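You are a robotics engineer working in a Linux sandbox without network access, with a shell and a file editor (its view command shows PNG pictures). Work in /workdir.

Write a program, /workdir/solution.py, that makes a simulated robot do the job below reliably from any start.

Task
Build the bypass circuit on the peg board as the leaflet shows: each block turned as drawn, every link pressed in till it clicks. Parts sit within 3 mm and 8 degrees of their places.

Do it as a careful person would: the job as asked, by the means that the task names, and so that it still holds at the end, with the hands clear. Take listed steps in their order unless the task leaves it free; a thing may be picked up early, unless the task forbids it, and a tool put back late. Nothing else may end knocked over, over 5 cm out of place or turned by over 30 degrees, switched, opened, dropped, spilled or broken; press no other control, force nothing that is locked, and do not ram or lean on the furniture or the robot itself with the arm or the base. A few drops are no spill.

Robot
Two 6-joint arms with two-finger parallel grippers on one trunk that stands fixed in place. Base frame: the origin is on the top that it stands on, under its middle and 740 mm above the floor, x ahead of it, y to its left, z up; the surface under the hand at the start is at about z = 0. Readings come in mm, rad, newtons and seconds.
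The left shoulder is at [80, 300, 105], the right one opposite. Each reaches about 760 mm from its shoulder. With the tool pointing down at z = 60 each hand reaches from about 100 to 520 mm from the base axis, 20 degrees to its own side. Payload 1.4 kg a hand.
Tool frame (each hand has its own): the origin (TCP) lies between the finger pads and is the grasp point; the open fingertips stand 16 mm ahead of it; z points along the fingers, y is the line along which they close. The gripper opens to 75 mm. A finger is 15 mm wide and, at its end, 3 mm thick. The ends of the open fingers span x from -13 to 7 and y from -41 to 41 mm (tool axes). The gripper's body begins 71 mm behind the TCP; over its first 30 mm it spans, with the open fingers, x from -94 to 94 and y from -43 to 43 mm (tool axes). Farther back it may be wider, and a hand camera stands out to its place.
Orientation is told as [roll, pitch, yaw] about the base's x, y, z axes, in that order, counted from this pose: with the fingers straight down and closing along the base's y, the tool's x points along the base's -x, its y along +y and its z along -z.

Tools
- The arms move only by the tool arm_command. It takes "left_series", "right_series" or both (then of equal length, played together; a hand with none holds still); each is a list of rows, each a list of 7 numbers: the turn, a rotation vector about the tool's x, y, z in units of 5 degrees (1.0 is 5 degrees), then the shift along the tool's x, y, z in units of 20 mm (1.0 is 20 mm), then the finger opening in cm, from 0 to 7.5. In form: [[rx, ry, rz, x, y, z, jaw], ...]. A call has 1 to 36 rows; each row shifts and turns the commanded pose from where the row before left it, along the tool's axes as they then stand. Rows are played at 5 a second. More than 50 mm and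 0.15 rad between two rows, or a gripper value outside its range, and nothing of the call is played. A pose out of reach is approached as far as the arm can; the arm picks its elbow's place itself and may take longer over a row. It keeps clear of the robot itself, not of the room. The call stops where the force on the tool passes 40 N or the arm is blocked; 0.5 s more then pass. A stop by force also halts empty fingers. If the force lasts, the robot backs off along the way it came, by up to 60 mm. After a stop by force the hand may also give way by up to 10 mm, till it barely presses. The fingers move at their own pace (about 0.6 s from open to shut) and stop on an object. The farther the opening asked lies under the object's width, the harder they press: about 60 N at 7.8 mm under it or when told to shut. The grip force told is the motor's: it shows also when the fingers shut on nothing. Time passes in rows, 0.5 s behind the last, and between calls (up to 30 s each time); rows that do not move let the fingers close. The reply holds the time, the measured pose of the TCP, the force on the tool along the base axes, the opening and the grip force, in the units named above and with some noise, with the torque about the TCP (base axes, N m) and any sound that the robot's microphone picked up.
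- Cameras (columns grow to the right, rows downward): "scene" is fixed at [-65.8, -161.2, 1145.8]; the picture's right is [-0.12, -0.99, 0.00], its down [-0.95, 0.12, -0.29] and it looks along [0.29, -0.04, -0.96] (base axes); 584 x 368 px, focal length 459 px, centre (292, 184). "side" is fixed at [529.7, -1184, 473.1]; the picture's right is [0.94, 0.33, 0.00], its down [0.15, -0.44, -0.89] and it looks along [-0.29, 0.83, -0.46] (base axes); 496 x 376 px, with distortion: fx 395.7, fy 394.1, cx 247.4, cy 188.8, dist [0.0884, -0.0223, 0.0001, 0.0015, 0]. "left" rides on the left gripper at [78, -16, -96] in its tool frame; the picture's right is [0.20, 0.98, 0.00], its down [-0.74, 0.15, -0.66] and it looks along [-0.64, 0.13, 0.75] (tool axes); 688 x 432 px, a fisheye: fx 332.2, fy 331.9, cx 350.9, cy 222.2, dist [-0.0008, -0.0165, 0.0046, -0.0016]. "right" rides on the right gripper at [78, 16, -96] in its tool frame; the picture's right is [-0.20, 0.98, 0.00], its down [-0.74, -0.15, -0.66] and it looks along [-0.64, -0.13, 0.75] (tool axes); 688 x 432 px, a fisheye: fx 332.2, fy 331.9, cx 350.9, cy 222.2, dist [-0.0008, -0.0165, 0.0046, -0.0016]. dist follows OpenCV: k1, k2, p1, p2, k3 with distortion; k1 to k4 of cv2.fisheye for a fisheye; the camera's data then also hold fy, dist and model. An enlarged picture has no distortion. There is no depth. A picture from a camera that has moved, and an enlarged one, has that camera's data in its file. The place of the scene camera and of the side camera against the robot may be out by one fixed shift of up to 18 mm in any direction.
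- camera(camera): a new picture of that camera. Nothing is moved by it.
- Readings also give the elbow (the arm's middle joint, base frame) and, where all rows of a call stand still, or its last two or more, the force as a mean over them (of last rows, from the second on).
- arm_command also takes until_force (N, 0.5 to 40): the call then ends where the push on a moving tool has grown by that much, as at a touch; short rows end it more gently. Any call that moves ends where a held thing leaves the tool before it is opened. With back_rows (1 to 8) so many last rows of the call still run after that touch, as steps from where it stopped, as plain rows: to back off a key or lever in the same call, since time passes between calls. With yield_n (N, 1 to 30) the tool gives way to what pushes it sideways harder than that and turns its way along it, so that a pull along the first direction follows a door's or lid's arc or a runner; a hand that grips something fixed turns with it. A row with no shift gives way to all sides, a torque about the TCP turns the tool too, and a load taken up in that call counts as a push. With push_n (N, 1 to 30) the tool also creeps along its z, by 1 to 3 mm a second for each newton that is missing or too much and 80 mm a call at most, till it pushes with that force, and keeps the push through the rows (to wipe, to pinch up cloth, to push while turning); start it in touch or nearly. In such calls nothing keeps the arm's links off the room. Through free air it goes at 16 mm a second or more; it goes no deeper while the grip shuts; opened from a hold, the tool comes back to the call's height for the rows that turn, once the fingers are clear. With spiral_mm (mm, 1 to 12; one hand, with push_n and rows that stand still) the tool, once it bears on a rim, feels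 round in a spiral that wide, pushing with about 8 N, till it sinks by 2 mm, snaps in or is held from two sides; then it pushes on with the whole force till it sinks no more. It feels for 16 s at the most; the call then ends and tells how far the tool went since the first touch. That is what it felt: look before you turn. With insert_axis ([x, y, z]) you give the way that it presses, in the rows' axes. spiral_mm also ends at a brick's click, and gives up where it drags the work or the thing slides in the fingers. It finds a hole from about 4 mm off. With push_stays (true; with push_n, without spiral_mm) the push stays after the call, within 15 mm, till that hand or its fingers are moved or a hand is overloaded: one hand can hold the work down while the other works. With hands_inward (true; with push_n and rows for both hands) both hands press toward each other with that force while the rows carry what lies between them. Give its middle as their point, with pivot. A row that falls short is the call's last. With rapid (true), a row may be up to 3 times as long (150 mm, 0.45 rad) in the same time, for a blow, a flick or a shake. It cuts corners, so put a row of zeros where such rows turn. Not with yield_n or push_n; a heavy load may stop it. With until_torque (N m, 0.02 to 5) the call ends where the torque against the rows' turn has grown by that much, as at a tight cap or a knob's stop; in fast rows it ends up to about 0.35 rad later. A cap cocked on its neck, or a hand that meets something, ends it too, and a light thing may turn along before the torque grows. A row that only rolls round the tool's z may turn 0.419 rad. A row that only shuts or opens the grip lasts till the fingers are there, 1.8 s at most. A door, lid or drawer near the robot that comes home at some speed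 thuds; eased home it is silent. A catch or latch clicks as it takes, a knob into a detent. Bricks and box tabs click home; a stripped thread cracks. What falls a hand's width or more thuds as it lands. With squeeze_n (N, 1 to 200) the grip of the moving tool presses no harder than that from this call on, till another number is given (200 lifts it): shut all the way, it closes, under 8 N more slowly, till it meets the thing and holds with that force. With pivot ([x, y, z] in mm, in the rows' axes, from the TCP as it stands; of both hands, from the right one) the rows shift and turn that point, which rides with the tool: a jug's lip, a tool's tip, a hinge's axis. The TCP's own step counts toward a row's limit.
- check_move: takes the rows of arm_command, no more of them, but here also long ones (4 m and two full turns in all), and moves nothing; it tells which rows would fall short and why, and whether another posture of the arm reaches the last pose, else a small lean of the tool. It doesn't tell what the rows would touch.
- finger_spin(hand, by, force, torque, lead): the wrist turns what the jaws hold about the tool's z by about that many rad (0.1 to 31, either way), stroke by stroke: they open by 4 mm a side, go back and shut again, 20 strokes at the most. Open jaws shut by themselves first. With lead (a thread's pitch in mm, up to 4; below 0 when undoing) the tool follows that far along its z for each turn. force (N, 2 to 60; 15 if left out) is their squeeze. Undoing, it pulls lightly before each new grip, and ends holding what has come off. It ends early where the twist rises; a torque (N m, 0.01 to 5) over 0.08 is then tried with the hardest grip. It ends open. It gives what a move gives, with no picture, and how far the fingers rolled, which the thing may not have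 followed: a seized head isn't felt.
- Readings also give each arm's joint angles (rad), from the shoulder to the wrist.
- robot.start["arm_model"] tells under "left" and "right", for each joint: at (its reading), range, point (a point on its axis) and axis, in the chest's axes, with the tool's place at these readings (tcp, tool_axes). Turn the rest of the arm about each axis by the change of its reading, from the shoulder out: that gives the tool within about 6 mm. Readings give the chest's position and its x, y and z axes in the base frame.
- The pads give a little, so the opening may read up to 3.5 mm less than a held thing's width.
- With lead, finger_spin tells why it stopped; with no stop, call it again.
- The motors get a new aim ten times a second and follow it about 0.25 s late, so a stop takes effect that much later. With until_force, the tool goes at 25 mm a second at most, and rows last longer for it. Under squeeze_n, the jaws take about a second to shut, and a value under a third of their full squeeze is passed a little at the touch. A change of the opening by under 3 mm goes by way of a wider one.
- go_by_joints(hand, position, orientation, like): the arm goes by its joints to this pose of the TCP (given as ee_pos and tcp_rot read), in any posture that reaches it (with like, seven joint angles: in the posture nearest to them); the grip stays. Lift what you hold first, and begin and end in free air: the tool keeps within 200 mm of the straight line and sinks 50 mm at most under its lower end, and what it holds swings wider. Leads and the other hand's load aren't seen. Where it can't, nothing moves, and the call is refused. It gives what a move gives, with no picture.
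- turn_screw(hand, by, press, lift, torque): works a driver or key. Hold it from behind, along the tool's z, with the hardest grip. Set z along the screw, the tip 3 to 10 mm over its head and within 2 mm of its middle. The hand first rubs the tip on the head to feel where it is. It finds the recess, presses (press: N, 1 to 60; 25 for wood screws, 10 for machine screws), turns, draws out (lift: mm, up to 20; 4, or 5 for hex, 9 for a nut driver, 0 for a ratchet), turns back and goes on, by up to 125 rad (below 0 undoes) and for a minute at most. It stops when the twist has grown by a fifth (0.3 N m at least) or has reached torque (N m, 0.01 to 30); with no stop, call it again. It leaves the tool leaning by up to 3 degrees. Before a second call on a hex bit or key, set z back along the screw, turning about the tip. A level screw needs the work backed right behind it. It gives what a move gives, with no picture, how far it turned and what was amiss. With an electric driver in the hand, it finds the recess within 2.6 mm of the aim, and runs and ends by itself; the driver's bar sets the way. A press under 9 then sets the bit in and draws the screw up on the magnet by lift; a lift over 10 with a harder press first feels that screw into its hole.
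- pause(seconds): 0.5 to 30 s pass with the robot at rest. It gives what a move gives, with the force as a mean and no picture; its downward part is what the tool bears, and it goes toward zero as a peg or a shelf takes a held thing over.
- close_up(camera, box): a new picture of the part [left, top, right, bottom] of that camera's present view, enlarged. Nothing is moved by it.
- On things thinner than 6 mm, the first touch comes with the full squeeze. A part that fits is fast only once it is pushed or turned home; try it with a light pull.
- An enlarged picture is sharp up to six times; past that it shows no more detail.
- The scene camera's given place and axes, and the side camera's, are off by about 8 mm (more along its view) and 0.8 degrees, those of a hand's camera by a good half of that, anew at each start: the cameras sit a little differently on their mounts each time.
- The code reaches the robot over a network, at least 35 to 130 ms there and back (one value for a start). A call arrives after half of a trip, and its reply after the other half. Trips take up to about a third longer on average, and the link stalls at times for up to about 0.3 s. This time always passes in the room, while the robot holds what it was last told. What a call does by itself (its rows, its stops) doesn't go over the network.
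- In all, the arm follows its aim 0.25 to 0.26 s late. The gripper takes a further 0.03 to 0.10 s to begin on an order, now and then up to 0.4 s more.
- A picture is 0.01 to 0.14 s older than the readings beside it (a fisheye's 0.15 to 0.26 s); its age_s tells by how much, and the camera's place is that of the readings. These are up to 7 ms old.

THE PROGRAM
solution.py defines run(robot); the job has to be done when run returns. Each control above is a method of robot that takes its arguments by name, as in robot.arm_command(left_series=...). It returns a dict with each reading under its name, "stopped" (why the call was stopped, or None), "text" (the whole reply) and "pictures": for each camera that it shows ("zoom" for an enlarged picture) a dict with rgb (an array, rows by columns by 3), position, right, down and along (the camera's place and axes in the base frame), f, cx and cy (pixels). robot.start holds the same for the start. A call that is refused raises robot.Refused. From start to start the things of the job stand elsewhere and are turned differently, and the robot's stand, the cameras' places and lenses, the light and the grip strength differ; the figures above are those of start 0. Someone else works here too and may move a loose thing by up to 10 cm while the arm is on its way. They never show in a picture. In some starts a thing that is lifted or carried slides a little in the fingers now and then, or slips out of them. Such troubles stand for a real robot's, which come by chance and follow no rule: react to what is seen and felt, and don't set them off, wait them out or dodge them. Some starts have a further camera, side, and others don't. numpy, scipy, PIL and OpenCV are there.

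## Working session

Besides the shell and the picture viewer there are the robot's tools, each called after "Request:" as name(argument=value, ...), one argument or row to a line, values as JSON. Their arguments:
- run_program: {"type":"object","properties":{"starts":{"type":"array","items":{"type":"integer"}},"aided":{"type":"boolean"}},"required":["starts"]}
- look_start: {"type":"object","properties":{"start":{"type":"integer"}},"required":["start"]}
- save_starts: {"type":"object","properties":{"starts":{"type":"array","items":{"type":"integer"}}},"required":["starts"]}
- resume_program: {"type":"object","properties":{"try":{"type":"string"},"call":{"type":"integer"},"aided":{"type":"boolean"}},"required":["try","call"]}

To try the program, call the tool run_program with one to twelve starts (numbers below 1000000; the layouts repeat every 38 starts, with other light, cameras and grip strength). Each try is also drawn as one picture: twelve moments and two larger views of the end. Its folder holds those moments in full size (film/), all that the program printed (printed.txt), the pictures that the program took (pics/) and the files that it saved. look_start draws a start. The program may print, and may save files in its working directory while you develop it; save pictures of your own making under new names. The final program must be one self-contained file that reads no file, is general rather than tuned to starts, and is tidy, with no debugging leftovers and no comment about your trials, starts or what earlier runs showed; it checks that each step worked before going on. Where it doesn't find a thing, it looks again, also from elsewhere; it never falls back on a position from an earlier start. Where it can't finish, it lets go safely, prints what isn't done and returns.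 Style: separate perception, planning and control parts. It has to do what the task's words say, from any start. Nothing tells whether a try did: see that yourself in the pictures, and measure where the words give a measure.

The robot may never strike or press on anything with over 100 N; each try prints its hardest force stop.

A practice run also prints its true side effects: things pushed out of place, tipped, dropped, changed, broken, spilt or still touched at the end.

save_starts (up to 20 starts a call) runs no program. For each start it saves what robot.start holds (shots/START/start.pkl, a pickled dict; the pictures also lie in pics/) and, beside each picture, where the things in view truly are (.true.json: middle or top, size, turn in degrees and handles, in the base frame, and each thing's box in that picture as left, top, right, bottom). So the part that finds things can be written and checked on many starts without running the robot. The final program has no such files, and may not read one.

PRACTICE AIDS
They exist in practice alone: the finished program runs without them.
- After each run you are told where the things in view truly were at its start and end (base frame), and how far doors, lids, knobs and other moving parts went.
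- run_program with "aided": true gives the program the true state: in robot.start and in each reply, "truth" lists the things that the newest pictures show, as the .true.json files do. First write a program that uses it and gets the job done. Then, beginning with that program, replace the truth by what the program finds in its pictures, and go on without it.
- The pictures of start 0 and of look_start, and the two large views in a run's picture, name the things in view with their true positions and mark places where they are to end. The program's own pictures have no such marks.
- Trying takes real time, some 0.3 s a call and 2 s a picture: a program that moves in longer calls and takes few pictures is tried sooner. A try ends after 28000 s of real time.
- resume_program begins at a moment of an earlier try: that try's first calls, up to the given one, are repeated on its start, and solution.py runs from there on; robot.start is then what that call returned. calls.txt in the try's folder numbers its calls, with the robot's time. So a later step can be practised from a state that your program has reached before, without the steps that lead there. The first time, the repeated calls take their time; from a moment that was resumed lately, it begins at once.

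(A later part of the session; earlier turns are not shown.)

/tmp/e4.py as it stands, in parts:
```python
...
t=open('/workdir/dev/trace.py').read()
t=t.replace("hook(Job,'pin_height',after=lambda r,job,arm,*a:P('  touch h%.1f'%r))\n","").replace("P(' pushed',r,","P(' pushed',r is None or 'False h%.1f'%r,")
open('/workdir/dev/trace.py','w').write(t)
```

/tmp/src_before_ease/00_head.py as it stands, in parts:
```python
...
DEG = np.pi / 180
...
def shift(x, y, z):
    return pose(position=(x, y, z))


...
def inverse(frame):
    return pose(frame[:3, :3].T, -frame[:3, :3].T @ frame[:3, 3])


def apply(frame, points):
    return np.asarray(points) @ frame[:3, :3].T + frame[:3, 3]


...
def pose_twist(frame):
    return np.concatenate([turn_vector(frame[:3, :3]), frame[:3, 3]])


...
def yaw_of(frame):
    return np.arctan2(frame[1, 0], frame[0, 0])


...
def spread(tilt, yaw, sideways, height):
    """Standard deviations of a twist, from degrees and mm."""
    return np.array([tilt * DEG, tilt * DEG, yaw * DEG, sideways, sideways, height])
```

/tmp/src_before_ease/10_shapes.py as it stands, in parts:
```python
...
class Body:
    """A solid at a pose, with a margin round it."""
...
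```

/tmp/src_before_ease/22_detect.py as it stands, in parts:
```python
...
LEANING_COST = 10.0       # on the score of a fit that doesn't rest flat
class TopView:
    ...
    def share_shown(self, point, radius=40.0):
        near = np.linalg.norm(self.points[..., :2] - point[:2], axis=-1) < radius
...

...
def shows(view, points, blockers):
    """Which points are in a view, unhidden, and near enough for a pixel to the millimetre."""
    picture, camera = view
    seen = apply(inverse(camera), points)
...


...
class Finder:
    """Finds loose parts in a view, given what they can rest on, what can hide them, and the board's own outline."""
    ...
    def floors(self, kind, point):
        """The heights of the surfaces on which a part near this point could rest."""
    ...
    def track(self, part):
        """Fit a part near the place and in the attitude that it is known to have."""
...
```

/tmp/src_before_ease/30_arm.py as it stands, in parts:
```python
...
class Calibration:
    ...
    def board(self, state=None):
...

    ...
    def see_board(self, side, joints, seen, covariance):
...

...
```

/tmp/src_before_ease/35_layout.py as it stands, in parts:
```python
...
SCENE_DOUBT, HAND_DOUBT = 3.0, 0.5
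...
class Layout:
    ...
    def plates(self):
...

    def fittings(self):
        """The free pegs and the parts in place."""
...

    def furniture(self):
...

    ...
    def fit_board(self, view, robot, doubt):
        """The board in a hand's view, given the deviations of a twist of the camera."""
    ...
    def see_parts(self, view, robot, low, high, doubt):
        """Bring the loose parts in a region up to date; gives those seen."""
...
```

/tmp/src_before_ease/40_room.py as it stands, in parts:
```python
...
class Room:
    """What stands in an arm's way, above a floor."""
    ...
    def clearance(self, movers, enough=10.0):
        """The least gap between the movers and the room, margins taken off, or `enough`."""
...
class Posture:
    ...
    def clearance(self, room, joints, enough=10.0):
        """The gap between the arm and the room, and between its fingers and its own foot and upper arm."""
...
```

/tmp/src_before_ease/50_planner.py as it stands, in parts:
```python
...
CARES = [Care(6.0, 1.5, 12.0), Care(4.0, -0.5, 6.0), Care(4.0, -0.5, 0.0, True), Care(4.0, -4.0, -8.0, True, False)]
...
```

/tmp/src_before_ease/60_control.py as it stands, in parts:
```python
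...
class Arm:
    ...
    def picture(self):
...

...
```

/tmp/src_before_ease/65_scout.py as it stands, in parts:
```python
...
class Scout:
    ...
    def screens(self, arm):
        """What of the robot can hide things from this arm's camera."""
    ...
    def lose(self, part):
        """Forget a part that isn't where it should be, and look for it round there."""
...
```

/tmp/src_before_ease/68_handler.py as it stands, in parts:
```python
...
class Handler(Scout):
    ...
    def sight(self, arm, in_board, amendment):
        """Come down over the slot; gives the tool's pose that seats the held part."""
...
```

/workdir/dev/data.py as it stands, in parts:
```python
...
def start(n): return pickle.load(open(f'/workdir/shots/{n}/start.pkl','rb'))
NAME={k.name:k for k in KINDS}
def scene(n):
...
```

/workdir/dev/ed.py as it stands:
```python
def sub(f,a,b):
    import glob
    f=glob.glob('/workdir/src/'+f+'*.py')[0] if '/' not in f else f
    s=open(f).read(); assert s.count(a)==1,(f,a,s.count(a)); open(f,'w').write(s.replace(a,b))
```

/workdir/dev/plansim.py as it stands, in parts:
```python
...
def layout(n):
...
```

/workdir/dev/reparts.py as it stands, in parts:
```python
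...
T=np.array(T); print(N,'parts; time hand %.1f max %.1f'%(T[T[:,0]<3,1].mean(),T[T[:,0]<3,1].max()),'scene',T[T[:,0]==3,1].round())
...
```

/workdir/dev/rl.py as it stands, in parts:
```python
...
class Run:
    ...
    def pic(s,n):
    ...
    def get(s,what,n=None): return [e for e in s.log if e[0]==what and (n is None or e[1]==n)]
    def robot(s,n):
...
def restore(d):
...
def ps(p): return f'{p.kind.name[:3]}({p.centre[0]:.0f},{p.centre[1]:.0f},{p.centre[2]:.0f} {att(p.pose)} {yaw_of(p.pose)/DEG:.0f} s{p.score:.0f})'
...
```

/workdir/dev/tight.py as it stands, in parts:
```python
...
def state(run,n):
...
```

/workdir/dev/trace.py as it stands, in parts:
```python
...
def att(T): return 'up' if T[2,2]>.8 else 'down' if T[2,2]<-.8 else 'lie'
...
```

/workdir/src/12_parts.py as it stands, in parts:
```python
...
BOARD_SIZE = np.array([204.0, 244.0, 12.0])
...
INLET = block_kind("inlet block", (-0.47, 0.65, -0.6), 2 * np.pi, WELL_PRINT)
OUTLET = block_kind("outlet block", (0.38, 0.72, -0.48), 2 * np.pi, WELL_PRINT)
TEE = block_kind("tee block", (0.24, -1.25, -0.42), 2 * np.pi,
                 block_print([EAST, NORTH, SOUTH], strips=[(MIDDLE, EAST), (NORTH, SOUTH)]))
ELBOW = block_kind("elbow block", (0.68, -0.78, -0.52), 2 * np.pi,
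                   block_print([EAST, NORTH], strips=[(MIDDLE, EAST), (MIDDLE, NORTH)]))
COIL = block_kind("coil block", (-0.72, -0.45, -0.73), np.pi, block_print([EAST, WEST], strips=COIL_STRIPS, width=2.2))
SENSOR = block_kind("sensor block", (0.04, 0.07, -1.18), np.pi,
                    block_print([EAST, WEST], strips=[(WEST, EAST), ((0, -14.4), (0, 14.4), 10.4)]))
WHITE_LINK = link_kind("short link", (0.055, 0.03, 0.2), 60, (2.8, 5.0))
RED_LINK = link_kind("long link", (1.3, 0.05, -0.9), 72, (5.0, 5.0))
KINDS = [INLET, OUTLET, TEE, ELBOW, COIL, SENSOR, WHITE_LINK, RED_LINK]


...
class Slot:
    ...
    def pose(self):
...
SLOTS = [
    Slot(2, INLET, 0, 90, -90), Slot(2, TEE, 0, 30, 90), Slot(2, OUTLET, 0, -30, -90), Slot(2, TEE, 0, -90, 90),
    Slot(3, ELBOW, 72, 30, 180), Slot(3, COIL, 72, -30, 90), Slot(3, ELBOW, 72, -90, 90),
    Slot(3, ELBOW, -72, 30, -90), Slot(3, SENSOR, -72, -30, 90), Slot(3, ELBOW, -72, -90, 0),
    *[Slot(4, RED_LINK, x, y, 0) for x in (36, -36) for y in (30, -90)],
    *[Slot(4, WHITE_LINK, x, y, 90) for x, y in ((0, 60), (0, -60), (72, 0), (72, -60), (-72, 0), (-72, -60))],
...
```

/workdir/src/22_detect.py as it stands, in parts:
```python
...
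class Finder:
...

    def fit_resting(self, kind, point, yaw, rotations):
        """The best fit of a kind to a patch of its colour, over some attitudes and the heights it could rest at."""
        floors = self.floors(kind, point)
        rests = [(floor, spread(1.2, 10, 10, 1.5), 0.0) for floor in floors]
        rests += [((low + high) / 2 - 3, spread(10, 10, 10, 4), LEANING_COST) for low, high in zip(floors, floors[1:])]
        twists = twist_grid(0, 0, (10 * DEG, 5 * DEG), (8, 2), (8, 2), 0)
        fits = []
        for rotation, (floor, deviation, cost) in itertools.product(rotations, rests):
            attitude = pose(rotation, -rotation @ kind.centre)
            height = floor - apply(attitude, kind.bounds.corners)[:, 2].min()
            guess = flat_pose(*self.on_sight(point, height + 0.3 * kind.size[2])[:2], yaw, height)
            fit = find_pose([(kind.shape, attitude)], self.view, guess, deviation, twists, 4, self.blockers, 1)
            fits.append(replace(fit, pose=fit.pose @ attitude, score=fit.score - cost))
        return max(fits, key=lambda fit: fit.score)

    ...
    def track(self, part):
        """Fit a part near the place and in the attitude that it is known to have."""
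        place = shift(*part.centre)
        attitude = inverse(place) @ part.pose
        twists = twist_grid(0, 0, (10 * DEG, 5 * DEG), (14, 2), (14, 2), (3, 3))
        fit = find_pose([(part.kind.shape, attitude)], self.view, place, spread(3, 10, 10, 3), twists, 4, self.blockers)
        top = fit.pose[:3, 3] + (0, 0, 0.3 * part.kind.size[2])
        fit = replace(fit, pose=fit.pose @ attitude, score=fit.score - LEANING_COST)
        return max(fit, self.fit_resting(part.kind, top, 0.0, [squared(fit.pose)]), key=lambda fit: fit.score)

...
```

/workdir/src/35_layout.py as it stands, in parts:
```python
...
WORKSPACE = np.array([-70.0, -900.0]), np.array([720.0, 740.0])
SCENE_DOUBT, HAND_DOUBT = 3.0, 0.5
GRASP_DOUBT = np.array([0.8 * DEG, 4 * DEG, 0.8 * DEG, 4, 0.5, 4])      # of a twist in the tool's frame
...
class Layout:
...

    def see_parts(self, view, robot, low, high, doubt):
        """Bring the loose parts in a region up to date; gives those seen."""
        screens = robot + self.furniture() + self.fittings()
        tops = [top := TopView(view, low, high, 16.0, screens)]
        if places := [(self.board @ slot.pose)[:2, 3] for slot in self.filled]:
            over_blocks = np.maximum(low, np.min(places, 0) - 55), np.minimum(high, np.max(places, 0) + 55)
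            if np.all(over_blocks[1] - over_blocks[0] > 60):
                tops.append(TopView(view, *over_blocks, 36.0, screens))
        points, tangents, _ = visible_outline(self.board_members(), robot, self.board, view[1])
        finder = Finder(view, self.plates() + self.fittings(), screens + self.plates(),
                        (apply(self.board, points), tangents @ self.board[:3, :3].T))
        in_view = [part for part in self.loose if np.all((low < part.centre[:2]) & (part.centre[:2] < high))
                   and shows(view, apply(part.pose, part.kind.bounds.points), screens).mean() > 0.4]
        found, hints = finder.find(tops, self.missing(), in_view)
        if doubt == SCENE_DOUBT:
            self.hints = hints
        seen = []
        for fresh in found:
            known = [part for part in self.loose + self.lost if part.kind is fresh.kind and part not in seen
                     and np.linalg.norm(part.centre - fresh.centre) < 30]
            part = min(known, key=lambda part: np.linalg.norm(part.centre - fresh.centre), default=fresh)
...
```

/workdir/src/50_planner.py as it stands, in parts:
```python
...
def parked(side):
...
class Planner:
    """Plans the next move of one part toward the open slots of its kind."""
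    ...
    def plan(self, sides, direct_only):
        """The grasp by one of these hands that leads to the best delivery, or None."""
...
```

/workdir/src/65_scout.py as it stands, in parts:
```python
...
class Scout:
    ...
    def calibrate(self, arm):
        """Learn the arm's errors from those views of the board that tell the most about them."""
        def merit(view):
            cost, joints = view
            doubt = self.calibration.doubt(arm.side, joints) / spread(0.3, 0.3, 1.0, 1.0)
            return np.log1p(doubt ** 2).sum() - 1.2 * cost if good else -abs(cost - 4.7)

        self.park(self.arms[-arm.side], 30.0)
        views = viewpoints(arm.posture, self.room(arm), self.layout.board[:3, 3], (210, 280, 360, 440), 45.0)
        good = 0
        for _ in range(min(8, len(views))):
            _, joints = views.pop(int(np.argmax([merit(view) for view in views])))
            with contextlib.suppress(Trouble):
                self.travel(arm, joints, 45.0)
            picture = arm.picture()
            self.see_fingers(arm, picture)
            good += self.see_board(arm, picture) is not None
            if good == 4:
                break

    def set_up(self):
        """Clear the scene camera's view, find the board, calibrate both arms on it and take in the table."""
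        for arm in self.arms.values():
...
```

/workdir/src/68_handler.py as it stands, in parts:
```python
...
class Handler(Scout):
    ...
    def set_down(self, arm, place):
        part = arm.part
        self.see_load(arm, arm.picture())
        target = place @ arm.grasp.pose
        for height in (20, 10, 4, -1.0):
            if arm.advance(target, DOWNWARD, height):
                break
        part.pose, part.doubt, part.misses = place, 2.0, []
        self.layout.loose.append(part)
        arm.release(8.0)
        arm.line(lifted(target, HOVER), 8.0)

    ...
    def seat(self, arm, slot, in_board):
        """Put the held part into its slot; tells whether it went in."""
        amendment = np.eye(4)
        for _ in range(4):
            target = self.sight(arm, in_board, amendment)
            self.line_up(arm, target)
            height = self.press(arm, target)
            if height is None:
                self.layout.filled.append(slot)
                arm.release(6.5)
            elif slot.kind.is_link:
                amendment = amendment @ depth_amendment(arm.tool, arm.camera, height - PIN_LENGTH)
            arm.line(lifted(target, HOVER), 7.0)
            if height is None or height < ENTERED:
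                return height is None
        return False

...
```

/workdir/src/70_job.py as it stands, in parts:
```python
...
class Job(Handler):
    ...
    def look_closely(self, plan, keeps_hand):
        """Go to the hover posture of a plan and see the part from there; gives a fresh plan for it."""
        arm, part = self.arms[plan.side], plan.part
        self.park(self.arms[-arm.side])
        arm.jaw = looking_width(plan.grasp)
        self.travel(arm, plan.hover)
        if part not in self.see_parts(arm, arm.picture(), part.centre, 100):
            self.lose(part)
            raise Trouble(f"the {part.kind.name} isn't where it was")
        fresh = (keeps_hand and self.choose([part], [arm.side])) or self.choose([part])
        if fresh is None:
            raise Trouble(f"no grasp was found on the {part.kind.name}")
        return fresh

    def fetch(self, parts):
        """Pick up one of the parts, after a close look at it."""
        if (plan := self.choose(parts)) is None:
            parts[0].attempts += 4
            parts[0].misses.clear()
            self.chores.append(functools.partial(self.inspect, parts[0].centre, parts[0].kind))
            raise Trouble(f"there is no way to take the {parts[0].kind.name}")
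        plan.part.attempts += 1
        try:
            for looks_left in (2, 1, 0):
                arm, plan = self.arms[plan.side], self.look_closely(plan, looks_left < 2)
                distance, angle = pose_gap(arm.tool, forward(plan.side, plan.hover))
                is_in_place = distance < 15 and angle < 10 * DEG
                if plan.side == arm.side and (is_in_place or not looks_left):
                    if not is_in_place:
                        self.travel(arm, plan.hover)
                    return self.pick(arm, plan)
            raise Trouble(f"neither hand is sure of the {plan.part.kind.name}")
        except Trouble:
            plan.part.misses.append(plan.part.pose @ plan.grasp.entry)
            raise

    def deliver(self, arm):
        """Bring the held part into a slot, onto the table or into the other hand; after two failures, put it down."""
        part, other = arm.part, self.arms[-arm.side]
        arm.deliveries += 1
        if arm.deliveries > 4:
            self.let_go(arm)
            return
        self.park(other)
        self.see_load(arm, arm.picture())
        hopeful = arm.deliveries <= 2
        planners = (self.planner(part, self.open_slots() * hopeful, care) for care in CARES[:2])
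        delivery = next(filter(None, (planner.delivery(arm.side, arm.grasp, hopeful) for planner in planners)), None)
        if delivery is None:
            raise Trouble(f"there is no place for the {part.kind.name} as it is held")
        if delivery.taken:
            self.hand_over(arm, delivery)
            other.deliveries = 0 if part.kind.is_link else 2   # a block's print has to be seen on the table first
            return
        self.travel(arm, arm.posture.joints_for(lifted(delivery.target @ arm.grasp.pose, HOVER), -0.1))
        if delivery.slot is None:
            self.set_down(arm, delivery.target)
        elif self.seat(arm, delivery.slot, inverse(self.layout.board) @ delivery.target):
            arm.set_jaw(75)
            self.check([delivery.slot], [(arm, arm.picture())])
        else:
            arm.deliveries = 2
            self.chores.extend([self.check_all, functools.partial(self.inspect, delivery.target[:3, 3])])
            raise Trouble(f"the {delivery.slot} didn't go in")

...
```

```bash
cd /workdir/dev; export OMP_NUM_THREADS=1; grep -n "LEANING_COST =" ../src/*; cat reparts.py; python3 - <<'EOF'
from rl import *
from tight import state
for run,n0,ns in (('028_start38',1311,(1226,1229,1242,1250)),('028_start79',1356,(1247,1250,1274,1291,1311,1337))):
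    r=Run(run); L,part=state(run,n0); G=Room(L.plates()+L.fittings())
    for n in ns:
        e=r.get('parts',n)[0]; k,T=e[3][0]; K=NAME[k]
        low=apply(T,K.shape.covers[0].corners)[:,2]
        print(n,np.round(apply(T,K.centre)-part.centre,1),'pitch %.0f roll %.0f'%(np.arcsin(T[2,0])/DEG,np.arcsin(T[2,1])/DEG),'low %.1f'%low.min(),'clear %.1f'%G.clearance([Body(K.shape.covers[0],T)]))
EOF
```

```text
../src/22_detect.py:5:LEANING_COST = 10.0       # on the score of a fit that doesn't rest flat
"""re-run see_parts on logged views; print differences. usage: reparts.py GLOB [step] [n n ..]"""
from rl import *
import os,time
step=int(sys.argv[2]) if len(sys.argv)>2 else 1; only=[int(a) for a in sys.argv[3:]]; T=[]; ims=[]; N=0
def tilt(T): return np.degrees(np.arccos(np.clip(T[2,2],-1,1)))
for d in sorted(glob.glob('/workdir/runs/'+sys.argv[1])):
    if not os.path.exists(d+'/log.pkl'): continue
    r=Run(d[14:]); PA={e[1]:e[3] for e in r.get('parts')}; TR={e[1]:e[2] for e in r.get('truth')}
    for i,(_,n,cam,low,high,snap,doubt) in enumerate(r.get('before')):
        if n not in PA or (n not in only if only else i%step): continue
        L=restore(snap); p=r.pic(n); t0=time.time(); new=L.see_parts((p,cam),r.robot(n),low,high,doubt); T.append((doubt,time.time()-t0))
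        old=[Part(NAME[k],P) for k,P in PA[n]]; N+=len(old)
        same=lambda a,b:a.kind is b.kind and np.linalg.norm(a.centre-b.centre)<4 and a.pose[:3,2]@b.pose[:3,2]>.96
        tn=[k for k in TR if k<=n]; tr=TR[tn[-1]] if tn else []
        for tag,A,B in(('-',old,new),('+',new,old)):
            for a in A:
                if not any(same(a,b) for b in B):
                    t=min([t for t in tr if t['name']==a.kind.name],key=lambda t:np.linalg.norm(t['centre']-a.centre),default=None)
                    print(d[14:],n,'S' if doubt==3 else ' ',tag,ps(a),'t%.0f'%tilt(a.pose),t and 'true d%.0f z%.0f t%.0f'%(np.linalg.norm((t['centre']-a.centre)[:2]),t['centre'][2],t['tilt']),flush=True)
                    ims.append(label(cv2.resize(crop(p,cam,a.kind,a.pose,50,2),(160,160)),f'{tag}{d[23:]} {n}'))
T=np.array(T); print(N,'parts; time hand %.1f max %.1f'%(T[T[:,0]<3,1].mean(),T[T[:,0]<3,1].max()),'scene',T[T[:,0]==3,1].round())
if ims: sheet(ims[:48],8)
1226 [ 1.8 -2.3  0.1] pitch -0 roll 0 low 12.1 clear -0.4
1229 [ 1.2 -4.5  3. ] pitch -3 roll -2 low 13.7 clear -1.5
1242 [3.7 6.3 6. ] pitch 3 roll -5 low 16.4 clear 0.4
1250 [3.5 6.2 6.1] pitch 3 roll -5 low 16.4 clear 0.3
1247 [-2.1 -6.1  3.3] pitch -2 roll 5 low 14.1 clear 0.6
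1250 [-0.6 -0.9  0.6] pitch -1 roll 0 low 12.5 clear -0.3
1274 [ 0.4 -2.7  0.2] pitch -1 roll 1 low 12.1 clear -1.7
1291 [ 2.3  8.1 10.3] pitch 5 roll -7 low 19.9 clear -2.6
1311 [-1.3 -4.7  2.6] pitch -2 roll 2 low 13.7 clear -0.2
1337 [-0.7 -4.3  1. ] pitch -1 roll 2 low 12.5 clear -0.9
```

```bash
cd /workdir/dev; export OMP_NUM_THREADS=1; python3 - <<'EOF'
from ed import sub
sub('22','''    def fit_resting(self, kind, point, yaw, rotations):''','''    def unproven(self, kind, fit):
        """A fit that wasn't held to a surface, with less credit, the more so if it is level and yet floats."""
        feet = [apply(fit.pose, solid.corners)[:, 2].min() for solid in (kind.bounds, kind.shape.covers[0])]
        height = np.abs(np.subtract.outer(feet, self.floors(kind, fit.pose[:3, 3]))).min()
        is_level = np.abs(fit.pose[2, :3]).max() > np.cos(10 * DEG)
        return replace(fit, score=fit.score - LEANING_COST - is_level * np.interp(height, (0.5, 2.5), (0, 50)))

    def fit_resting(self, kind, point, yaw, rotations):''')
sub('22','''        rests = [(floor, spread(1.2, 10, 10, 1.5), 0.0) for floor in floors]
        rests += [((low + high) / 2 - 3, spread(10, 10, 10, 4), LEANING_COST) for low, high in zip(floors, floors[1:])]
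''','''        rests = [(floor, spread(1.2, 10, 10, 1.5), True) for floor in floors]
        rests += [((low + high) / 2 - 3, spread(10, 10, 10, 4), False) for low, high in zip(floors, floors[1:])]
''')
sub('22','for rotation, (floor, deviation, cost) in','for rotation, (floor, deviation, is_flat) in')
sub('22','''            fits.append(replace(fit, pose=fit.pose @ attitude, score=fit.score - cost))
''','''            fit = replace(fit, pose=fit.pose @ attitude)
            fits.append(fit if is_flat else self.unproven(kind, fit))
''')
sub('22','''        fit = replace(fit, pose=fit.pose @ attitude, score=fit.score - LEANING_COST)
''','''        fit = self.unproven(part.kind, replace(fit, pose=fit.pose @ attitude))
''')
EOF
python3 reparts.py 028_start38 1 1226 1229 1232 1242 1246 1250; python3 reparts.py 028_start79 1 1247 1250 1274 1291 1311 1337
```

```text
028_start38 1229   - sho(388,-363,21 down 83 s0) t176 true d5 z21 t180
028_start38 1229   + sho(389,-360,17 down 83 s109) t179 true d2 z21 t180
028_start38 1242   - sho(391,-352,24 down 82 s0) t174 true d7 z21 t180
028_start38 1250   - sho(391,-352,24 down 82 s0) t174 true d7 z21 t180
6 parts; time hand 2.9 max 3.8 scene []
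028_start79 1247   - sho(317,103,21 down 68 s0) t175 true d14 z21 t180
028_start79 1247   + sho(319,107,18 down 69 s122) t179 true d10 z21 t180
6 parts; time hand 2.7 max 4.4 scene []
```

```bash
cd /workdir/dev; export OMP_NUM_THREADS=1; python3 - <<'EOF'
from rl import *
import rl,data,env
r=Run('028_start79')
G=Finder.track.__globals__
o=Finder.fit_resting
def fr(s,kind,point,yaw,rots):
    f=o(s,kind,point,yaw,rots); c=apply(f.pose,kind.centre)
    if kind is WHITE_LINK and np.hypot(c[0]-319,c[1]-109)<15: print('  rest',len(rots),c.round(1),att(f.pose),'%.0f %.2f %d'%(f.score,f.support,f.count))
    return f
Finder.fit_resting=fr
for n in (1311,1291,1356,1337):
    _,_,cam,low,high,snap,doubt=r.get('before',n)[0]; L=restore(snap); print(n,[ps(p) for p in L.loose]); print([ps(p) for p in L.see_parts((r.pic(n),cam),r.robot(n),low,high,doubt)])
print([ (e[1],[(t['centre'],t['tilt'],t['yaw']) for t in e[2] if t['name']=='short link' and t['tilt']>90]) for e in r.get('truth') if 1246<e[1]<1360][::4])
print(L.board[:3,3],[t['centre'] for t in r.get('truth')[-1][2] if t['name']=='outlet block'])
EOF
```

```text
1311 ['sho(320,110,17 down 70 s112)']
  rest 1 [319.2 106.1  18.4] down 158 0.88 212
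  rest 1 [316.2 104.4  22.7] up 105 0.82 173
  rest 3 [319.2 106.1  18.4] down 158 0.88 212
['sho(319,106,18 down 68 s142)']
1291 ['sho(318,107,18 down 69 s124)']
  rest 1 [320.  109.2  18.3] down 100 0.71 239
  rest 1 [321.1 117.2  28. ] up 105 0.81 212
  rest 3 [320.  109.2  18.2] down 104 0.72 239
['sho(321,117,28 up 71 s96)']
1356 ['sho(319,109,18 down 69 s131)']
  rest 1 [318.8 109.1  17.7] down 135 0.81 219
  rest 1 [317.7 113.6  22.6] up 53 0.66 177
  rest 3 [318.8 109.2  17.7] down 134 0.81 219
['sho(319,109,18 down 69 s127)']
1337 ['sho(320,109,18 down 69 s150)']
  rest 1 [318.  104.9  18.6] down 92 0.84 136
['sho(318,105,19 down 68 s83)']
[(1247, [([328.0, 111.0, 21.0], 180, 69.0)]), (1277, [([328.0, 111.0, 21.0], 180, 69.0)]), (1311, [([328.0, 111.0, 21.0], 180, 69.0)]), (1344, [([328.0, 111.0, 21.0], 180, 69.0)])]
[351.8  147.88   0.  ] [[360.0, 120.0, 21.0]]
```

```bash
cd /workdir/dev; export OMP_NUM_THREADS=1; python3 - <<'EOF'
from rl import *
for run,ns in (('028_start79',(1247,1274,1277,1291,1311,1337,1356)),('028_start38',(1226,1229,1242,1246,1266,1269,1277,1285,1296))):
  r=Run(run)
  for n in ns:
    _,_,cam,low,high,snap,doubt=r.get('before',n)[0]; L=restore(snap); t=time.time()
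    f=L.fit_board((r.pic(n),cam),r.robot(n),spread(.1,.1,.3,.3)); t=time.time()-t
    P=L.see_parts((r.pic(n),cam),r.robot(n),low,high,doubt)
    L2=restore(snap); cam2=L2.board@inverse(f.pose)@cam
    P2=L2.see_parts((r.pic(n),cam2),r.robot(n),low,high,doubt)
    q=lambda P:[(apply(inverse(L.board),p.centre).round(1),att(p.pose),round(yaw_of(p.pose)/DEG),round(p.score)) for p in P]
    print(n,'%.2f %.0fs'%(f.support,t),(pose_twist(inverse(L.board)@f.pose)*[57,57,57,1,1,1]).round(1),q(P),q(P2))
EOF
```

```text
1247 0.85 0s [-0.3  0.  -0.4  0.4 -0.1 -0.5] [(array([-32.9, -40.6,  18. ]), 'down', 69, 122)] [(array([-32.8, -40.5,  18.1]), 'down', 69, 118)]
1274 0.86 0s [-0.3  0.3 -0.5  1.4 -1.4 -1.1] [(array([-32.4, -41.6,  17.9]), 'down', 68, 148)] [(array([-33.3, -40.3,  18.4]), 'down', 69, 134)]
1277 0.85 0s [-0.3  0.  -0.3 -0.   0.  -0.9] [(array([-33.6, -41. ,  18. ]), 'down', 69, 124)] [(array([-33.2, -41.1,  18.5]), 'down', 69, 119)]
1291 0.85 0s [ 0.1 -0.  -0.1  0.8 -0.   0.4] [(array([-30.6, -30.8,  28. ]), 'up', 71, 96)] [(array([-31.3, -30.8,  27.6]), 'up', 71, 103)]
1311 0.86 0s [-0.2  0.2 -0.5  1.8 -1.4 -0.9] [(array([-32.5, -41.9,  18.4]), 'down', 68, 142)] [(array([-33.7, -40.6,  18.8]), 'down', 69, 125)]
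1337 0.82 0s [-0.4  0.  -0.3  1.  -0.5 -0.5] [(array([-33.5, -43.2,  18.7]), 'down', 68, 83)] [(array([-33.9, -42.1,  18.5]), 'down', 68, 81)]
1356 0.88 0s [ 0.1  0.  -0.1 -0.2 -0.2 -0. ] [(array([-32.8, -38.9,  17.7]), 'down', 69, 127)] [(array([-32.5, -38.7,  17.8]), 'down', 70, 129)]
1226 0.89 0s [-0.3  0.  -0.  -0.2 -0.4 -0.3] [(array([28.2, -9. , 17.8]), 'down', 83, 92)] [(array([28.4, -8.5, 17.9]), 'down', 83, 92)]
1229 0.88 0s [-0.2 -0.1  0.1 -0.   0.1 -0.5] [(array([28.5, -8.3, 17.4]), 'down', 83, 109)] [(array([28.6, -8.4, 17.6]), 'down', 83, 112)]
1242 0.88 0s [ 0.   0.1  0.   0.1 -0.2 -0.8] [] [(array([28.4, -7.2, 17.9]), 'down', 83, 57)]
1246 0.89 0s [-0.2  0.  -0.  -0.6 -0.   0.3] [(array([27.9, -8.2, 17.8]), 'down', 84, 98)] [(array([28.5, -8.6, 18. ]), 'down', 84, 106)]
1266 0.90 0s [ 0.1  0.  -0.  -0.6 -0.2  0.1] [(array([24.8, -7.2, 17.6]), 'down', 91, 58)] [(array([25.4, -7. , 17.5]), 'down', 91, 57)]
1269 0.87 0s [-0.1  0.2 -0.1 -0.1 -0.6 -0.5] [] []
1277 0.88 0s [ 0.1  0.  -0.   0.4  0.3 -0.2] [] []
1285 0.88 0s [-0.1  0.1 -0.   0.2  0.2 -0.3] [] []
1296 0.89 0s [-0.2 -0.  -0.  -0.2 -0.6  0.3] [(array([25.4, -7.2, 17.5]), 'down', 91, 93)] [(array([25.6, -7. , 17.3]), 'down', 91, 66)]
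```

```bash
cd /workdir/dev; export OMP_NUM_THREADS=1; python3 - <<'EOF'
from ed import sub
sub('35','''    def see_parts(self, view, robot, low, high, doubt):''','''    def share_shown(self, part, view, robot):
        return shows(view, apply(part.pose, part.kind.bounds.points), robot + self.furniture() + self.fittings()).mean()

    def is_on_board(self, part):
        return np.all(np.abs(apply(inverse(self.board), part.centre)[:2]) < BOARD_SIZE[:2] / 2)

    def see_parts(self, view, robot, low, high, doubt):''')
sub('35','''                   and shows(view, apply(part.pose, part.kind.bounds.points), screens).mean() > 0.4]''','''                   and self.share_shown(part, view, robot) > 0.4]''')
sub('70','''        if part not in self.see_parts(arm, arm.picture(), part.centre, 100):
            self.lose(part)
''','''        picture = arm.picture()
        if self.layout.is_on_board(part):
            self.see_board(arm, picture)
        is_seen = part in self.see_parts(arm, picture, part.centre, 100)
        is_hidden = part in self.layout.loose and self.layout.share_shown(part, (picture, arm.camera), self.screens(arm)) < 0.8
        if not is_seen and not (is_hidden and part.doubt <= HAND_DOUBT):
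            self.lose(part)
''')
sub('70','''            plan.part.misses.append(plan.part.pose @ plan.grasp.entry)
''','''            plan.part.misses.append(plan.part.pose @ plan.grasp.entry)
            plan.part.doubt = max(plan.part.doubt, TOUCHED_DOUBT)
''')
sub('70','for care in CARES[:2])','for care in CARES[:3])')
sub('35','SCENE_DOUBT, HAND_DOUBT = 3.0, 0.5','SCENE_DOUBT, TOUCHED_DOUBT, HAND_DOUBT = 3.0, 2.0, 0.5')
sub('68','part.pose, part.doubt, part.misses = place, 2.0, []','part.pose, part.doubt, part.misses = place, TOUCHED_DOUBT, []')
sub('50','NE = 30\n','')
sub('50','[:NE]','[:30]')
EOF
awk '$1>=1020 && $1<=1090' ../runs/028_start45/out.txt | cut -c1-200
```

```text
1020 1732   parts p1020 1s sho(49,-140,13 up 104 s154) sho(118,-95,12 up 150 s147)
1020 1732  plan 0s 1 ('R', 'sho(118,-95,12 up 150 s147)', 'axis', 1, 'g0.5 c1.9 care0')
1025 1739   grip off [-0.  -0.1  0.   0.9  0.6  0.1]
1030 1743   load p1029 10.9 new [ 0.3 -0.9  0.3 -1.3 -0.2  1.9]
1031 1748  SEAT short link at (0, -60) on the board real 1572
1036 1752   load p1035 10.9 m [-0. -0. -0.  0. -0. -0.]
1036 1752   board p1035 0.87 2361 [ 0.1 -0.1 -0.2 -0.   0.9 -0.3] doubt [0.1 0.1 0.1 0.3 0.3 0.2]
1039 1756   push from [ 0.1 -0.2  9.5] [0.2 0.  0.1] [ 0. -3. 11.  0.  2.]
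1043 1761   pushed False h7.5 [0.1 0.1 3.4] 5.3/0.2/6N 4.3/0.4/9N 4.3/0.2/11N 3.4/0.1/20N [ 0. -2.  7.  0.  2.]
1049 1766   load p1048 10.9 m [-0.  0. -0.  0. -0. -0.]
1049 1766   board p1048 0.87 2439 [-0.1 -0.1 -0.3  0.   0.3 -0.7] doubt [0.1 0.1 0.1 0.3 0.3 0.2]
1054 1772   push from [-0.2 -0.7  7.8] [-0.   0.3  0.2] [-1. -4. 10. -1.  2.]
1057 1776   pushed False h7.0 [0.2 0.1 3.4] 5.6/0.5/6N 4.1/0.4/13N 3.5/0.3/18N [ 0. -3.  7.  0.  2.]
1063 1781   load p1062 10.9 m [-0. -0. -0.  0. -0. -0.]
1063 1781   board p1062 0.86 2409 [ 0.  -0.1 -0.3  0.1  0.9 -0.4] doubt [0.1 0.1 0.1 0.3 0.3 0.2]
1067 1786   push from [-0.1 -0.  10.4] [0.1 0.3 0.1] [ 0. -2. 12.  0.  1.]
1070 1791   pushed False h7.0 [ 0.7 -0.3  3.4] 5.3/1.7/5N 4.6/1.5/13N 3.5/1.0/18N [ 1. -2.  7. -1.  1.]
1076 1796   load p1075 10.9 m [-0. -0. -0.  0. -0. -0.]
1076 1796   board p1075 0.85 2391 [-0.1 -0.1 -0.1 -0.3  0.7 -0.4] doubt [0.1 0.1 0.1 0.3 0.3 0.2]
1080 1801   push from [-0.7  0.8  9. ] [-0.1 -0.   0.2] [-1. -2. 10.  0.  1.]
1083 1805   pushed False h6.6 [ 0.3 -0.2  3. ] 5.7/1.1/4N 4.2/0.7/10N 3.0/0.6/18N [ 0. -1.  7.  0.  1.]
1084 1807  RECOVER the short link at (0, -60) on the board didn't go in [(28.2, array([-105.6,  483. ,  152.9])), (10.9, array([313.3, -63.9,  76.7]))]
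1089 1810   load p1088 10.9 m [-0.6  0.8 -0.1  0.8  0.1 -1.5]
1090 1816  SETDOWN [150. -70.   0.] up
```

```bash
cd /workdir/dev; export OMP_NUM_THREADS=1; python3 - <<'EOF'
from ed import sub
sub('68','''        for _ in range(4):
            target = self.sight(arm, in_board, amendment)
''','''        for lengthwise in np.array([0.0, 0.0, 2.0, -2.0]) * slot.kind.is_link:
            target = self.sight(arm, in_board @ shift(lengthwise, 0, 0), amendment)
''')
sub('68','"""Put the held part into its slot; tells whether it went in."""','"""Put the held part into its slot, a link at last also a little to either end; tells whether it went in."""')
sub('12','KINDS = [INLET, OUTLET, TEE, ELBOW, COIL, SENSOR, WHITE_LINK, RED_LINK]\n','')
sub('/workdir/dev/data.py','NAME={k.name:k for k in KINDS}','KINDS=[INLET, OUTLET, TEE, ELBOW, COIL, SENSOR, WHITE_LINK, RED_LINK]\nNAME={k.name:k for k in KINDS}')
EOF
grep -n "KINDS" ../src/* trace.py stress.py; python3 build.py trace.py; cat lint.py; python3 lint.py; timeout 550 python3 plansim.py 0 1 2 3 4 5 6 7 8 9 10 11 12 13 14 15 16 17 18 19
```

```text
2666 lines
import ast,builtins,sys,re,build
s=build.source(); t=ast.parse(s)
defined=set(dir(builtins)); used={}; attrs=set(); fn=[]
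for n in ast.walk(t):
    if isinstance(n,(ast.FunctionDef,ast.ClassDef)): defined.add(n.name); fn.append(n.name)
    elif isinstance(n,ast.arg): defined.add(n.arg)
    elif isinstance(n,ast.alias): defined.add((n.asname or n.name).split('.')[0]); fn.append((n.asname or n.name).split('.')[0])
    elif isinstance(n,ast.ExceptHandler) and n.name: defined.add(n.name)
    elif isinstance(n,ast.Name):
        if isinstance(n.ctx,ast.Store): defined.add(n.id); n.id.isupper() and fn.append(n.id)
        else: used[n.id]=n.lineno
    elif isinstance(n,ast.Attribute): attrs.add(n.attr)
print('undefined',[(k,v) for k,v in used.items() if k not in defined])
print('unused',sorted({f for f in fn if f not in used and f not in attrs and not f.startswith('__')}))
print('self attrs',sorted({a for a in re.findall(r'self\.(\w+)',s) if a not in defined and not re.search(r'\.'+a+r'\b[^=\n(]*= |\b'+a+': ',s)}))
print('long',[i+1 for i,l in enumerate(s.split('\n')) if len(l)>120])
undefined []
unused ['run']
self attrs []
long [398, 523, 1273, 1447, 1747, 1791, 1826, 1834, 2116, 2456]
0 18 4s/1s R R R R(3) R R R(2) R R R(2)^149 R R(2) R R R R(5)>R R(4)>R R(4)>R 
1 20 5s/1s L L L L L L L L L L L L L L L L R(2) L R>L L(4)>L 
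2 20 5s/1s R R R(2) R R(2) R R R R R R(2) R R R R R R R(5) R(4)H^296^174>R Rc1(3)>R 
3 20 6s/1s L L(2) L L(2) L L L L L L R R(2) R(2) L(2) L L R L(2) LH^164^185>L RH^175^151>L 
4 20 6s/1s R R R R R R(2) R R R Rc2(4) R R R R R R R(2)>R R(5) R(5)>R R(2)>R 
5 20 6s/1s L L R L(2)>L L(2) L L R L^151 L R R(2) R R R R R R(2) RH^178^197>L LH^162^148>L 
6 20 4s/1s R R L>R L(4)>R R R R(2) R(2) R R R R R R R R R R R R(3) 
7 19 6s/1s L L L L^149 L L L L L L(2) R R R R R L R R Rc2(4) 
8 20 6s/1s L(2) R R(2) R(3) R R R R R L(7)>R R R R R R(2) R R RH^164^153>R RH^159^165>R R(2)>R 
9 20 4s/1s R R R R(2) R R R R R R(2) R R R R R R R R R(4)>R R(2)>R 
10 20 5s/1s L L L L>L L L L L L L>L(2) R L R R L L R R R Rc2(2)^141>L 
11 20 6s/1s R R(2) R R(4) R R(2) R R R R(2) R R R R R R R^130 R(2)H^157^184>R R(5)>R RH^183^153>R 
12 19 3s/1s L(2) L(2) L L(4) R L L L(2) L(2) R(2) R R R R R R R R L(2)>L 
13 20 5s/1s R R R L(4)^136>R R R R R L>R R(4) R(2) R R R R R R R R Lc1(10)>R 
14 20 6s/1s R R R(4) R(4) R R R R R R R R R R R(2) R R RH^219^183>R RH^156^174>R R(4)>R 
15 20 6s/2s L L L L L L L L L L>L(2) R L R L L L(2) RH^243^210 R(5)^164 R>L RH^150^168 
16 19 4s/1s R R(2) R R(2) R R R R R(4) L>R R R R^130 R R R R R(2)>R R(2)>R 
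17 19 13s/1s L L L L>L L L L(2) L L(2) L>L>L>L>L>L>L>L>L>L>L>L>L>L>L>L>L>L>L>L>L>L>L>L>L>L>L>L>L>L>L>L>L>L>L>L(2) L R R L R(2) R R RH^196^153>L RH^186^142 
18 19 4s/1s R R R(2) L>R(2) R(2) R R R(2) R R R R R(2) R R R R R R 
19 20 3s/1s R(2) L L>L L(5)>R L(2) L L L R R R R L(2) L R R(5)^130 R R R(2) R 
```

```bash
cd /workdir/dev; export OMP_NUM_THREADS=1; cat build.py; mv ../src ../src_new; cp -r /tmp/src_before_ease ../src; timeout 300 python3 plansim.py 4 7 10 13 17; rm -r ../src; mv ../src_new ../src
```

```text
import glob,sys
def source(): return ''.join(open(f).read() for f in sorted(glob.glob('/workdir/src/*.py')))
def load(g):
    for f in sorted(glob.glob('/workdir/src/*.py')): exec(compile(open(f).read(),f,'exec'),g)
if __name__=='__main__':
    s=source().rstrip()+'\n'
    for f in sys.argv[1:]: s+='\n\n'+open(f).read()
    open('/workdir/solution.py','w').write(s); print(len(s.splitlines()),'lines')
4 20 5s/1s R R R R R R(2) R R R Rc2(4) R R R R R R R(2)>R R(4)>R R(5)>R R(2)>R 
7 19 4s/1s L L L L^149 L L L L L L(2) R R R R R L R R Rc2(4) 
10 20 4s/1s L L L L>L L L L L L L>L(2) R L R R L L R R R Rc2(7)^219 
13 20 5s/1s R R R L(4)^136>R R R R R L>R R(4) R(2) R R R R R R R R Rc2(5) 
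17 19 12s/1s L L L L>L L L L(2) L L(2) L>L>L>L>L>L>L>L>L>L>L>L>L>L>L>L>L>L>L>L>L>L>L>L>L>L>L>L>L>L>L>L>L>L>L>L(2) L R R L R(2) R R RH^196^153>L RH^186^142 
```

```bash
cd /workdir/dev; export OMP_NUM_THREADS=1; python3 - <<'EOF'
from plansim import *
L=layout(17)
for s in SLOTS:
    room=Room([Body(s.kind.berth,L.board@s.pose)])
    for p in L.loose:
        c=room.clearance([p.body],15.)
        if c<15: print(s,ps(p),round(c,1))
print(L.board[:3,3],[ps(p) for p in L.loose])
J={s:parked(s) for s in (1,-1)}
for s in SLOTS[4:10]:
    L.filled=[t for t in SLOTS[:10] if t is not s]; p=[p for p in L.loose if p.kind is s.kind][0]
    L2=L; pl=Planner(L,p,[s],J,CARES[0]); print(s,len(pl.slots),[sum(pl.into_slot(side,g) is not None for g in pl.upright_grasps) for side in (1,-1)])
EOF
ls ../runs | grep -E "start(17|55)$"; grep -c SETDOWN ../runs/02[2-7]_start{17,55}/out.txt
```

```text
elbow block at (72, -90) on the board sho(487,-74,9 down 81 s0) 11.1
sensor block at (-72, -30) on the board sho(231,-6,6 lie 143 s0) -0.6
elbow block at (-72, -90) on the board lon(267,-61,16 up 135 s236) -10.2
elbow block at (-72, -90) on the board sho(231,-6,6 lie 143 s0) -0.6
long link at (-36, -90) on the board lon(267,-61,16 up 135 s236) 4.3
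short link at (-72, -60) on the board lon(267,-61,16 up 135 s236) 3.7
short link at (-72, -60) on the board sho(231,-6,6 lie 143 s0) 12.5
[361.39  48.86   0.  ] ['lon(267,-61,16 up 135 s236)', 'lon(177,-80,12 up 111 s229)', 'lon(512,-326,12 up 51 s204)', 'lon(424,-363,12 up 173 s187)', 'inl(213,366,8 up -136 s0)', 'out(448,436,8 up 165 s0)', 'tee(188,507,8 up -110 s0)', 'tee(475,513,8 up 42 s0)', 'coi(405,245,9 up 22 s0)', 'sen(373,393,9 up 12 s0)', 'elb(145,278,8 up 104 s0)', 'elb(184,69,9 up 40 s0)', 'elb(482,238,8 up 63 s0)', 'elb(554,389,9 up -46 s0)', 'sho(299,250,12 up 25 s0)', 'sho(174,-275,12 up 128 s0)', 'sho(231,-6,6 lie 143 s0)', 'sho(512,-256,12 up 74 s0)', 'sho(487,-74,9 down 81 s0)', 'sho(333,-395,12 up 54 s0)']
elbow block at (72, 30) on the board 1 [17, 2]
coil block at (72, -30) on the board 1 [16, 16]
elbow block at (72, -90) on the board 1 [2, 9]
elbow block at (-72, 30) on the board 1 [20, 16]
sensor block at (-72, -30) on the board 1 [38, 32]
elbow block at (-72, -90) on the board 0 [0, 0]
007_start17
019_start17
020_start17
021_start17
027_start55
../runs/027_start55/out.txt:6grep: ../runs/02[2-7]_start17/out.txt: No such file or directory
```

```bash
cd /workdir/dev; python3 build.py; for n in 398 523 1273 1447 1747 1791 1826 1834 2116 2456; do sed -n ${n}p ../solution.py; done; cat stress.py; cat ../src/10_shapes.py | sed -n 50,124p
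```

```text
2580 lines
PLATE = Shape([rounded_box(BOARD_SIZE[0], BOARD_SIZE[1], 0, BOARD_SIZE[2], (2.0, 2.0), 1.5, spacing=3.0, creases=False)],
        covered = cv2.warpAffine(np.ones(tile["rgb"].shape[:2], np.uint8), warp, rgb.shape[1::-1], flags=cv2.INTER_NEAREST)
            twists = twist_grid(*[(swing, 1.5 * DEG)] * 2, (2.2 * doubt[2], 2.5 * DEG), 0, 0, (min(2.2 * doubt[5], 32), 8))
        centres = apply(inverse(frames[1]) @ frames[-1], [np.multiply(centre, (1, self.side, 1)) for centre, _ in KEEP_OUT])
        return 0.6 * (5.0 - gap) + 4 * picking * max(0.0, 1.5 - gap) + 0.15 * (20.0 - leeway) + 0.3 * abs(low[5]) + 1.5 * max(0.0, 0.9 - high[2]), high
                        not onward or any(self.access(other, target, next_grasp, True) for other, next_grasp in seating)):
            (self.surroundings, hand[:2]), (self.surroundings, hand[3:5]), (self.itself, hand[:1]), (self.itself, hand[3:4])))
                         if any(self.postures[side].joints_for(self.part.pose @ grasp.pose) is not None for side in sides)]
        return arm.camera @ seen if self.calibration.see_board(arm.side, arm.link_joints, seen, fit.covariance) else None
        is_hidden = part in self.layout.loose and self.layout.share_shown(part, (picture, arm.camera), self.screens(arm)) < 0.8
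LIMIT=3600
_rng=np.random.default_rng()
def _drop(job,arm,why):
    P('DROP',why,arm.part.kind.name,arm.tool[:3,3]); ST['drops']=ST.get('drops',0)+1
    arm.set_jaw(arm.opening+14); arm.set_jaw(0); arm.check_hold()
_seat0,_pick0=Job.seat,Job.pick
def _seat(job,arm,slot,in_board):
    if ST.get('drops',0)<9 and _rng.random()<(0.4 if slot.kind.is_link else 0.25):
        with contextlib.suppress(Trouble): arm.line(shift(*_rng.uniform(-45,45,2),_rng.uniform(5,35))@arm.tool@pose(rot_z(_rng.uniform(-.5,.5))),10.)
        _drop(job,arm,'board')
    return _seat0(job,arm,slot,in_board)
def _pick(job,arm,plan):
    _pick0(job,arm,plan)
    if ST.get('drops',0)<9 and _rng.random()<0.1:
        with contextlib.suppress(Trouble): arm.line(shift(*_rng.uniform(-45,45,2),_rng.uniform(0,30))@arm.tool,10.)
        _drop(job,arm,'lift')
Job.seat,Job.pick=_seat,_pick


def coarse_box(low, high):
    return box(low, high, spacing=18.0)


def rounded_box(length, width, bottom, top, corners, fillet, **options):
    """A box with filleted top and bottom edges, and upright edges rounded by one radius at each end."""
    points = []
    for lift in np.radians([0, 45, 90]):
        inset, rise = fillet * (1 - np.cos(lift)), fillet * (1 - np.sin(lift))
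        for angle, (sx, corner), sy in itertools.product(np.arange(5) * np.pi / 8, zip((-1, 1), corners), (-1, 1)):
            x = sx * (length / 2 - corner + (corner - inset) * np.cos(angle))
            y = sy * (width / 2 - corner + (corner - inset) * np.sin(angle))
            points += [(x, y, bottom + rise), (x, y, top - rise)]
    return Solid(np.unique(np.round(points, 6), axis=0), **options)


@dataclass(eq=False)
class Body:
    """A solid at a pose, with a margin round it."""
    solid: Solid
    pose: np.ndarray
    margin: float = 0.0


def hidden(points, eye, bodies):
    """Which points the bodies hide from the eye."""
    result = np.zeros(len(points), bool)
    rays = unit(points - eye)
    for body in bodies:
        offset = apply(body.pose, body.solid.centre) - eye
        near = ~result & (offset @ offset - (rays @ offset) ** 2 < (body.solid.radius + 2 * abs(body.margin)) ** 2)
        if near.any():
            into = inverse(body.pose)
            result[near] = body.solid.hides(apply(into, points[near]), apply(into, eye), body.margin)
    return result


@dataclass
class Marks:
    """Lines on a surface."""
    points: np.ndarray
    tangents: np.ndarray
    polarity: int = 1         # 1 if they are brighter to the left, 0 if that varies
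    facing: int = 0           # 1 if they show only from above, -1 if only from below


class Shape:
    """A rigid thing as a camera sees it: convex bodies and the marks on them."""

    def __init__(self, solids, marks=(), covers=None):
        self.solids = solids
        self.marks = marks
        self.covers = solids if covers is None else covers

    def outline(self, eye):
        """Visible edge points, their tangents and their polarity."""
        points, tangents, signs = [], [], []
        for solid in self.solids:
            shown = solid.outline(eye)
            for other in self.solids:
                if other is not solid and shown.any():
                    shown[shown] = ~other.hides(solid.points[shown], eye, -0.05)
            points.append(solid.points[shown])
            tangents.append(solid.tangents[shown])
            signs.append(np.zeros(shown.sum()))
        for marks in self.marks:
            if not marks.facing or marks.facing * unit(eye - marks.points[0] * (0, 0, 1))[2] > 0.15:
                points.append(marks.points)
                tangents.append(marks.tangents)
                signs.append(np.full(len(marks.points), marks.polarity))
        return np.concatenate(points), np.concatenate(tangents), np.concatenate(signs)
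```

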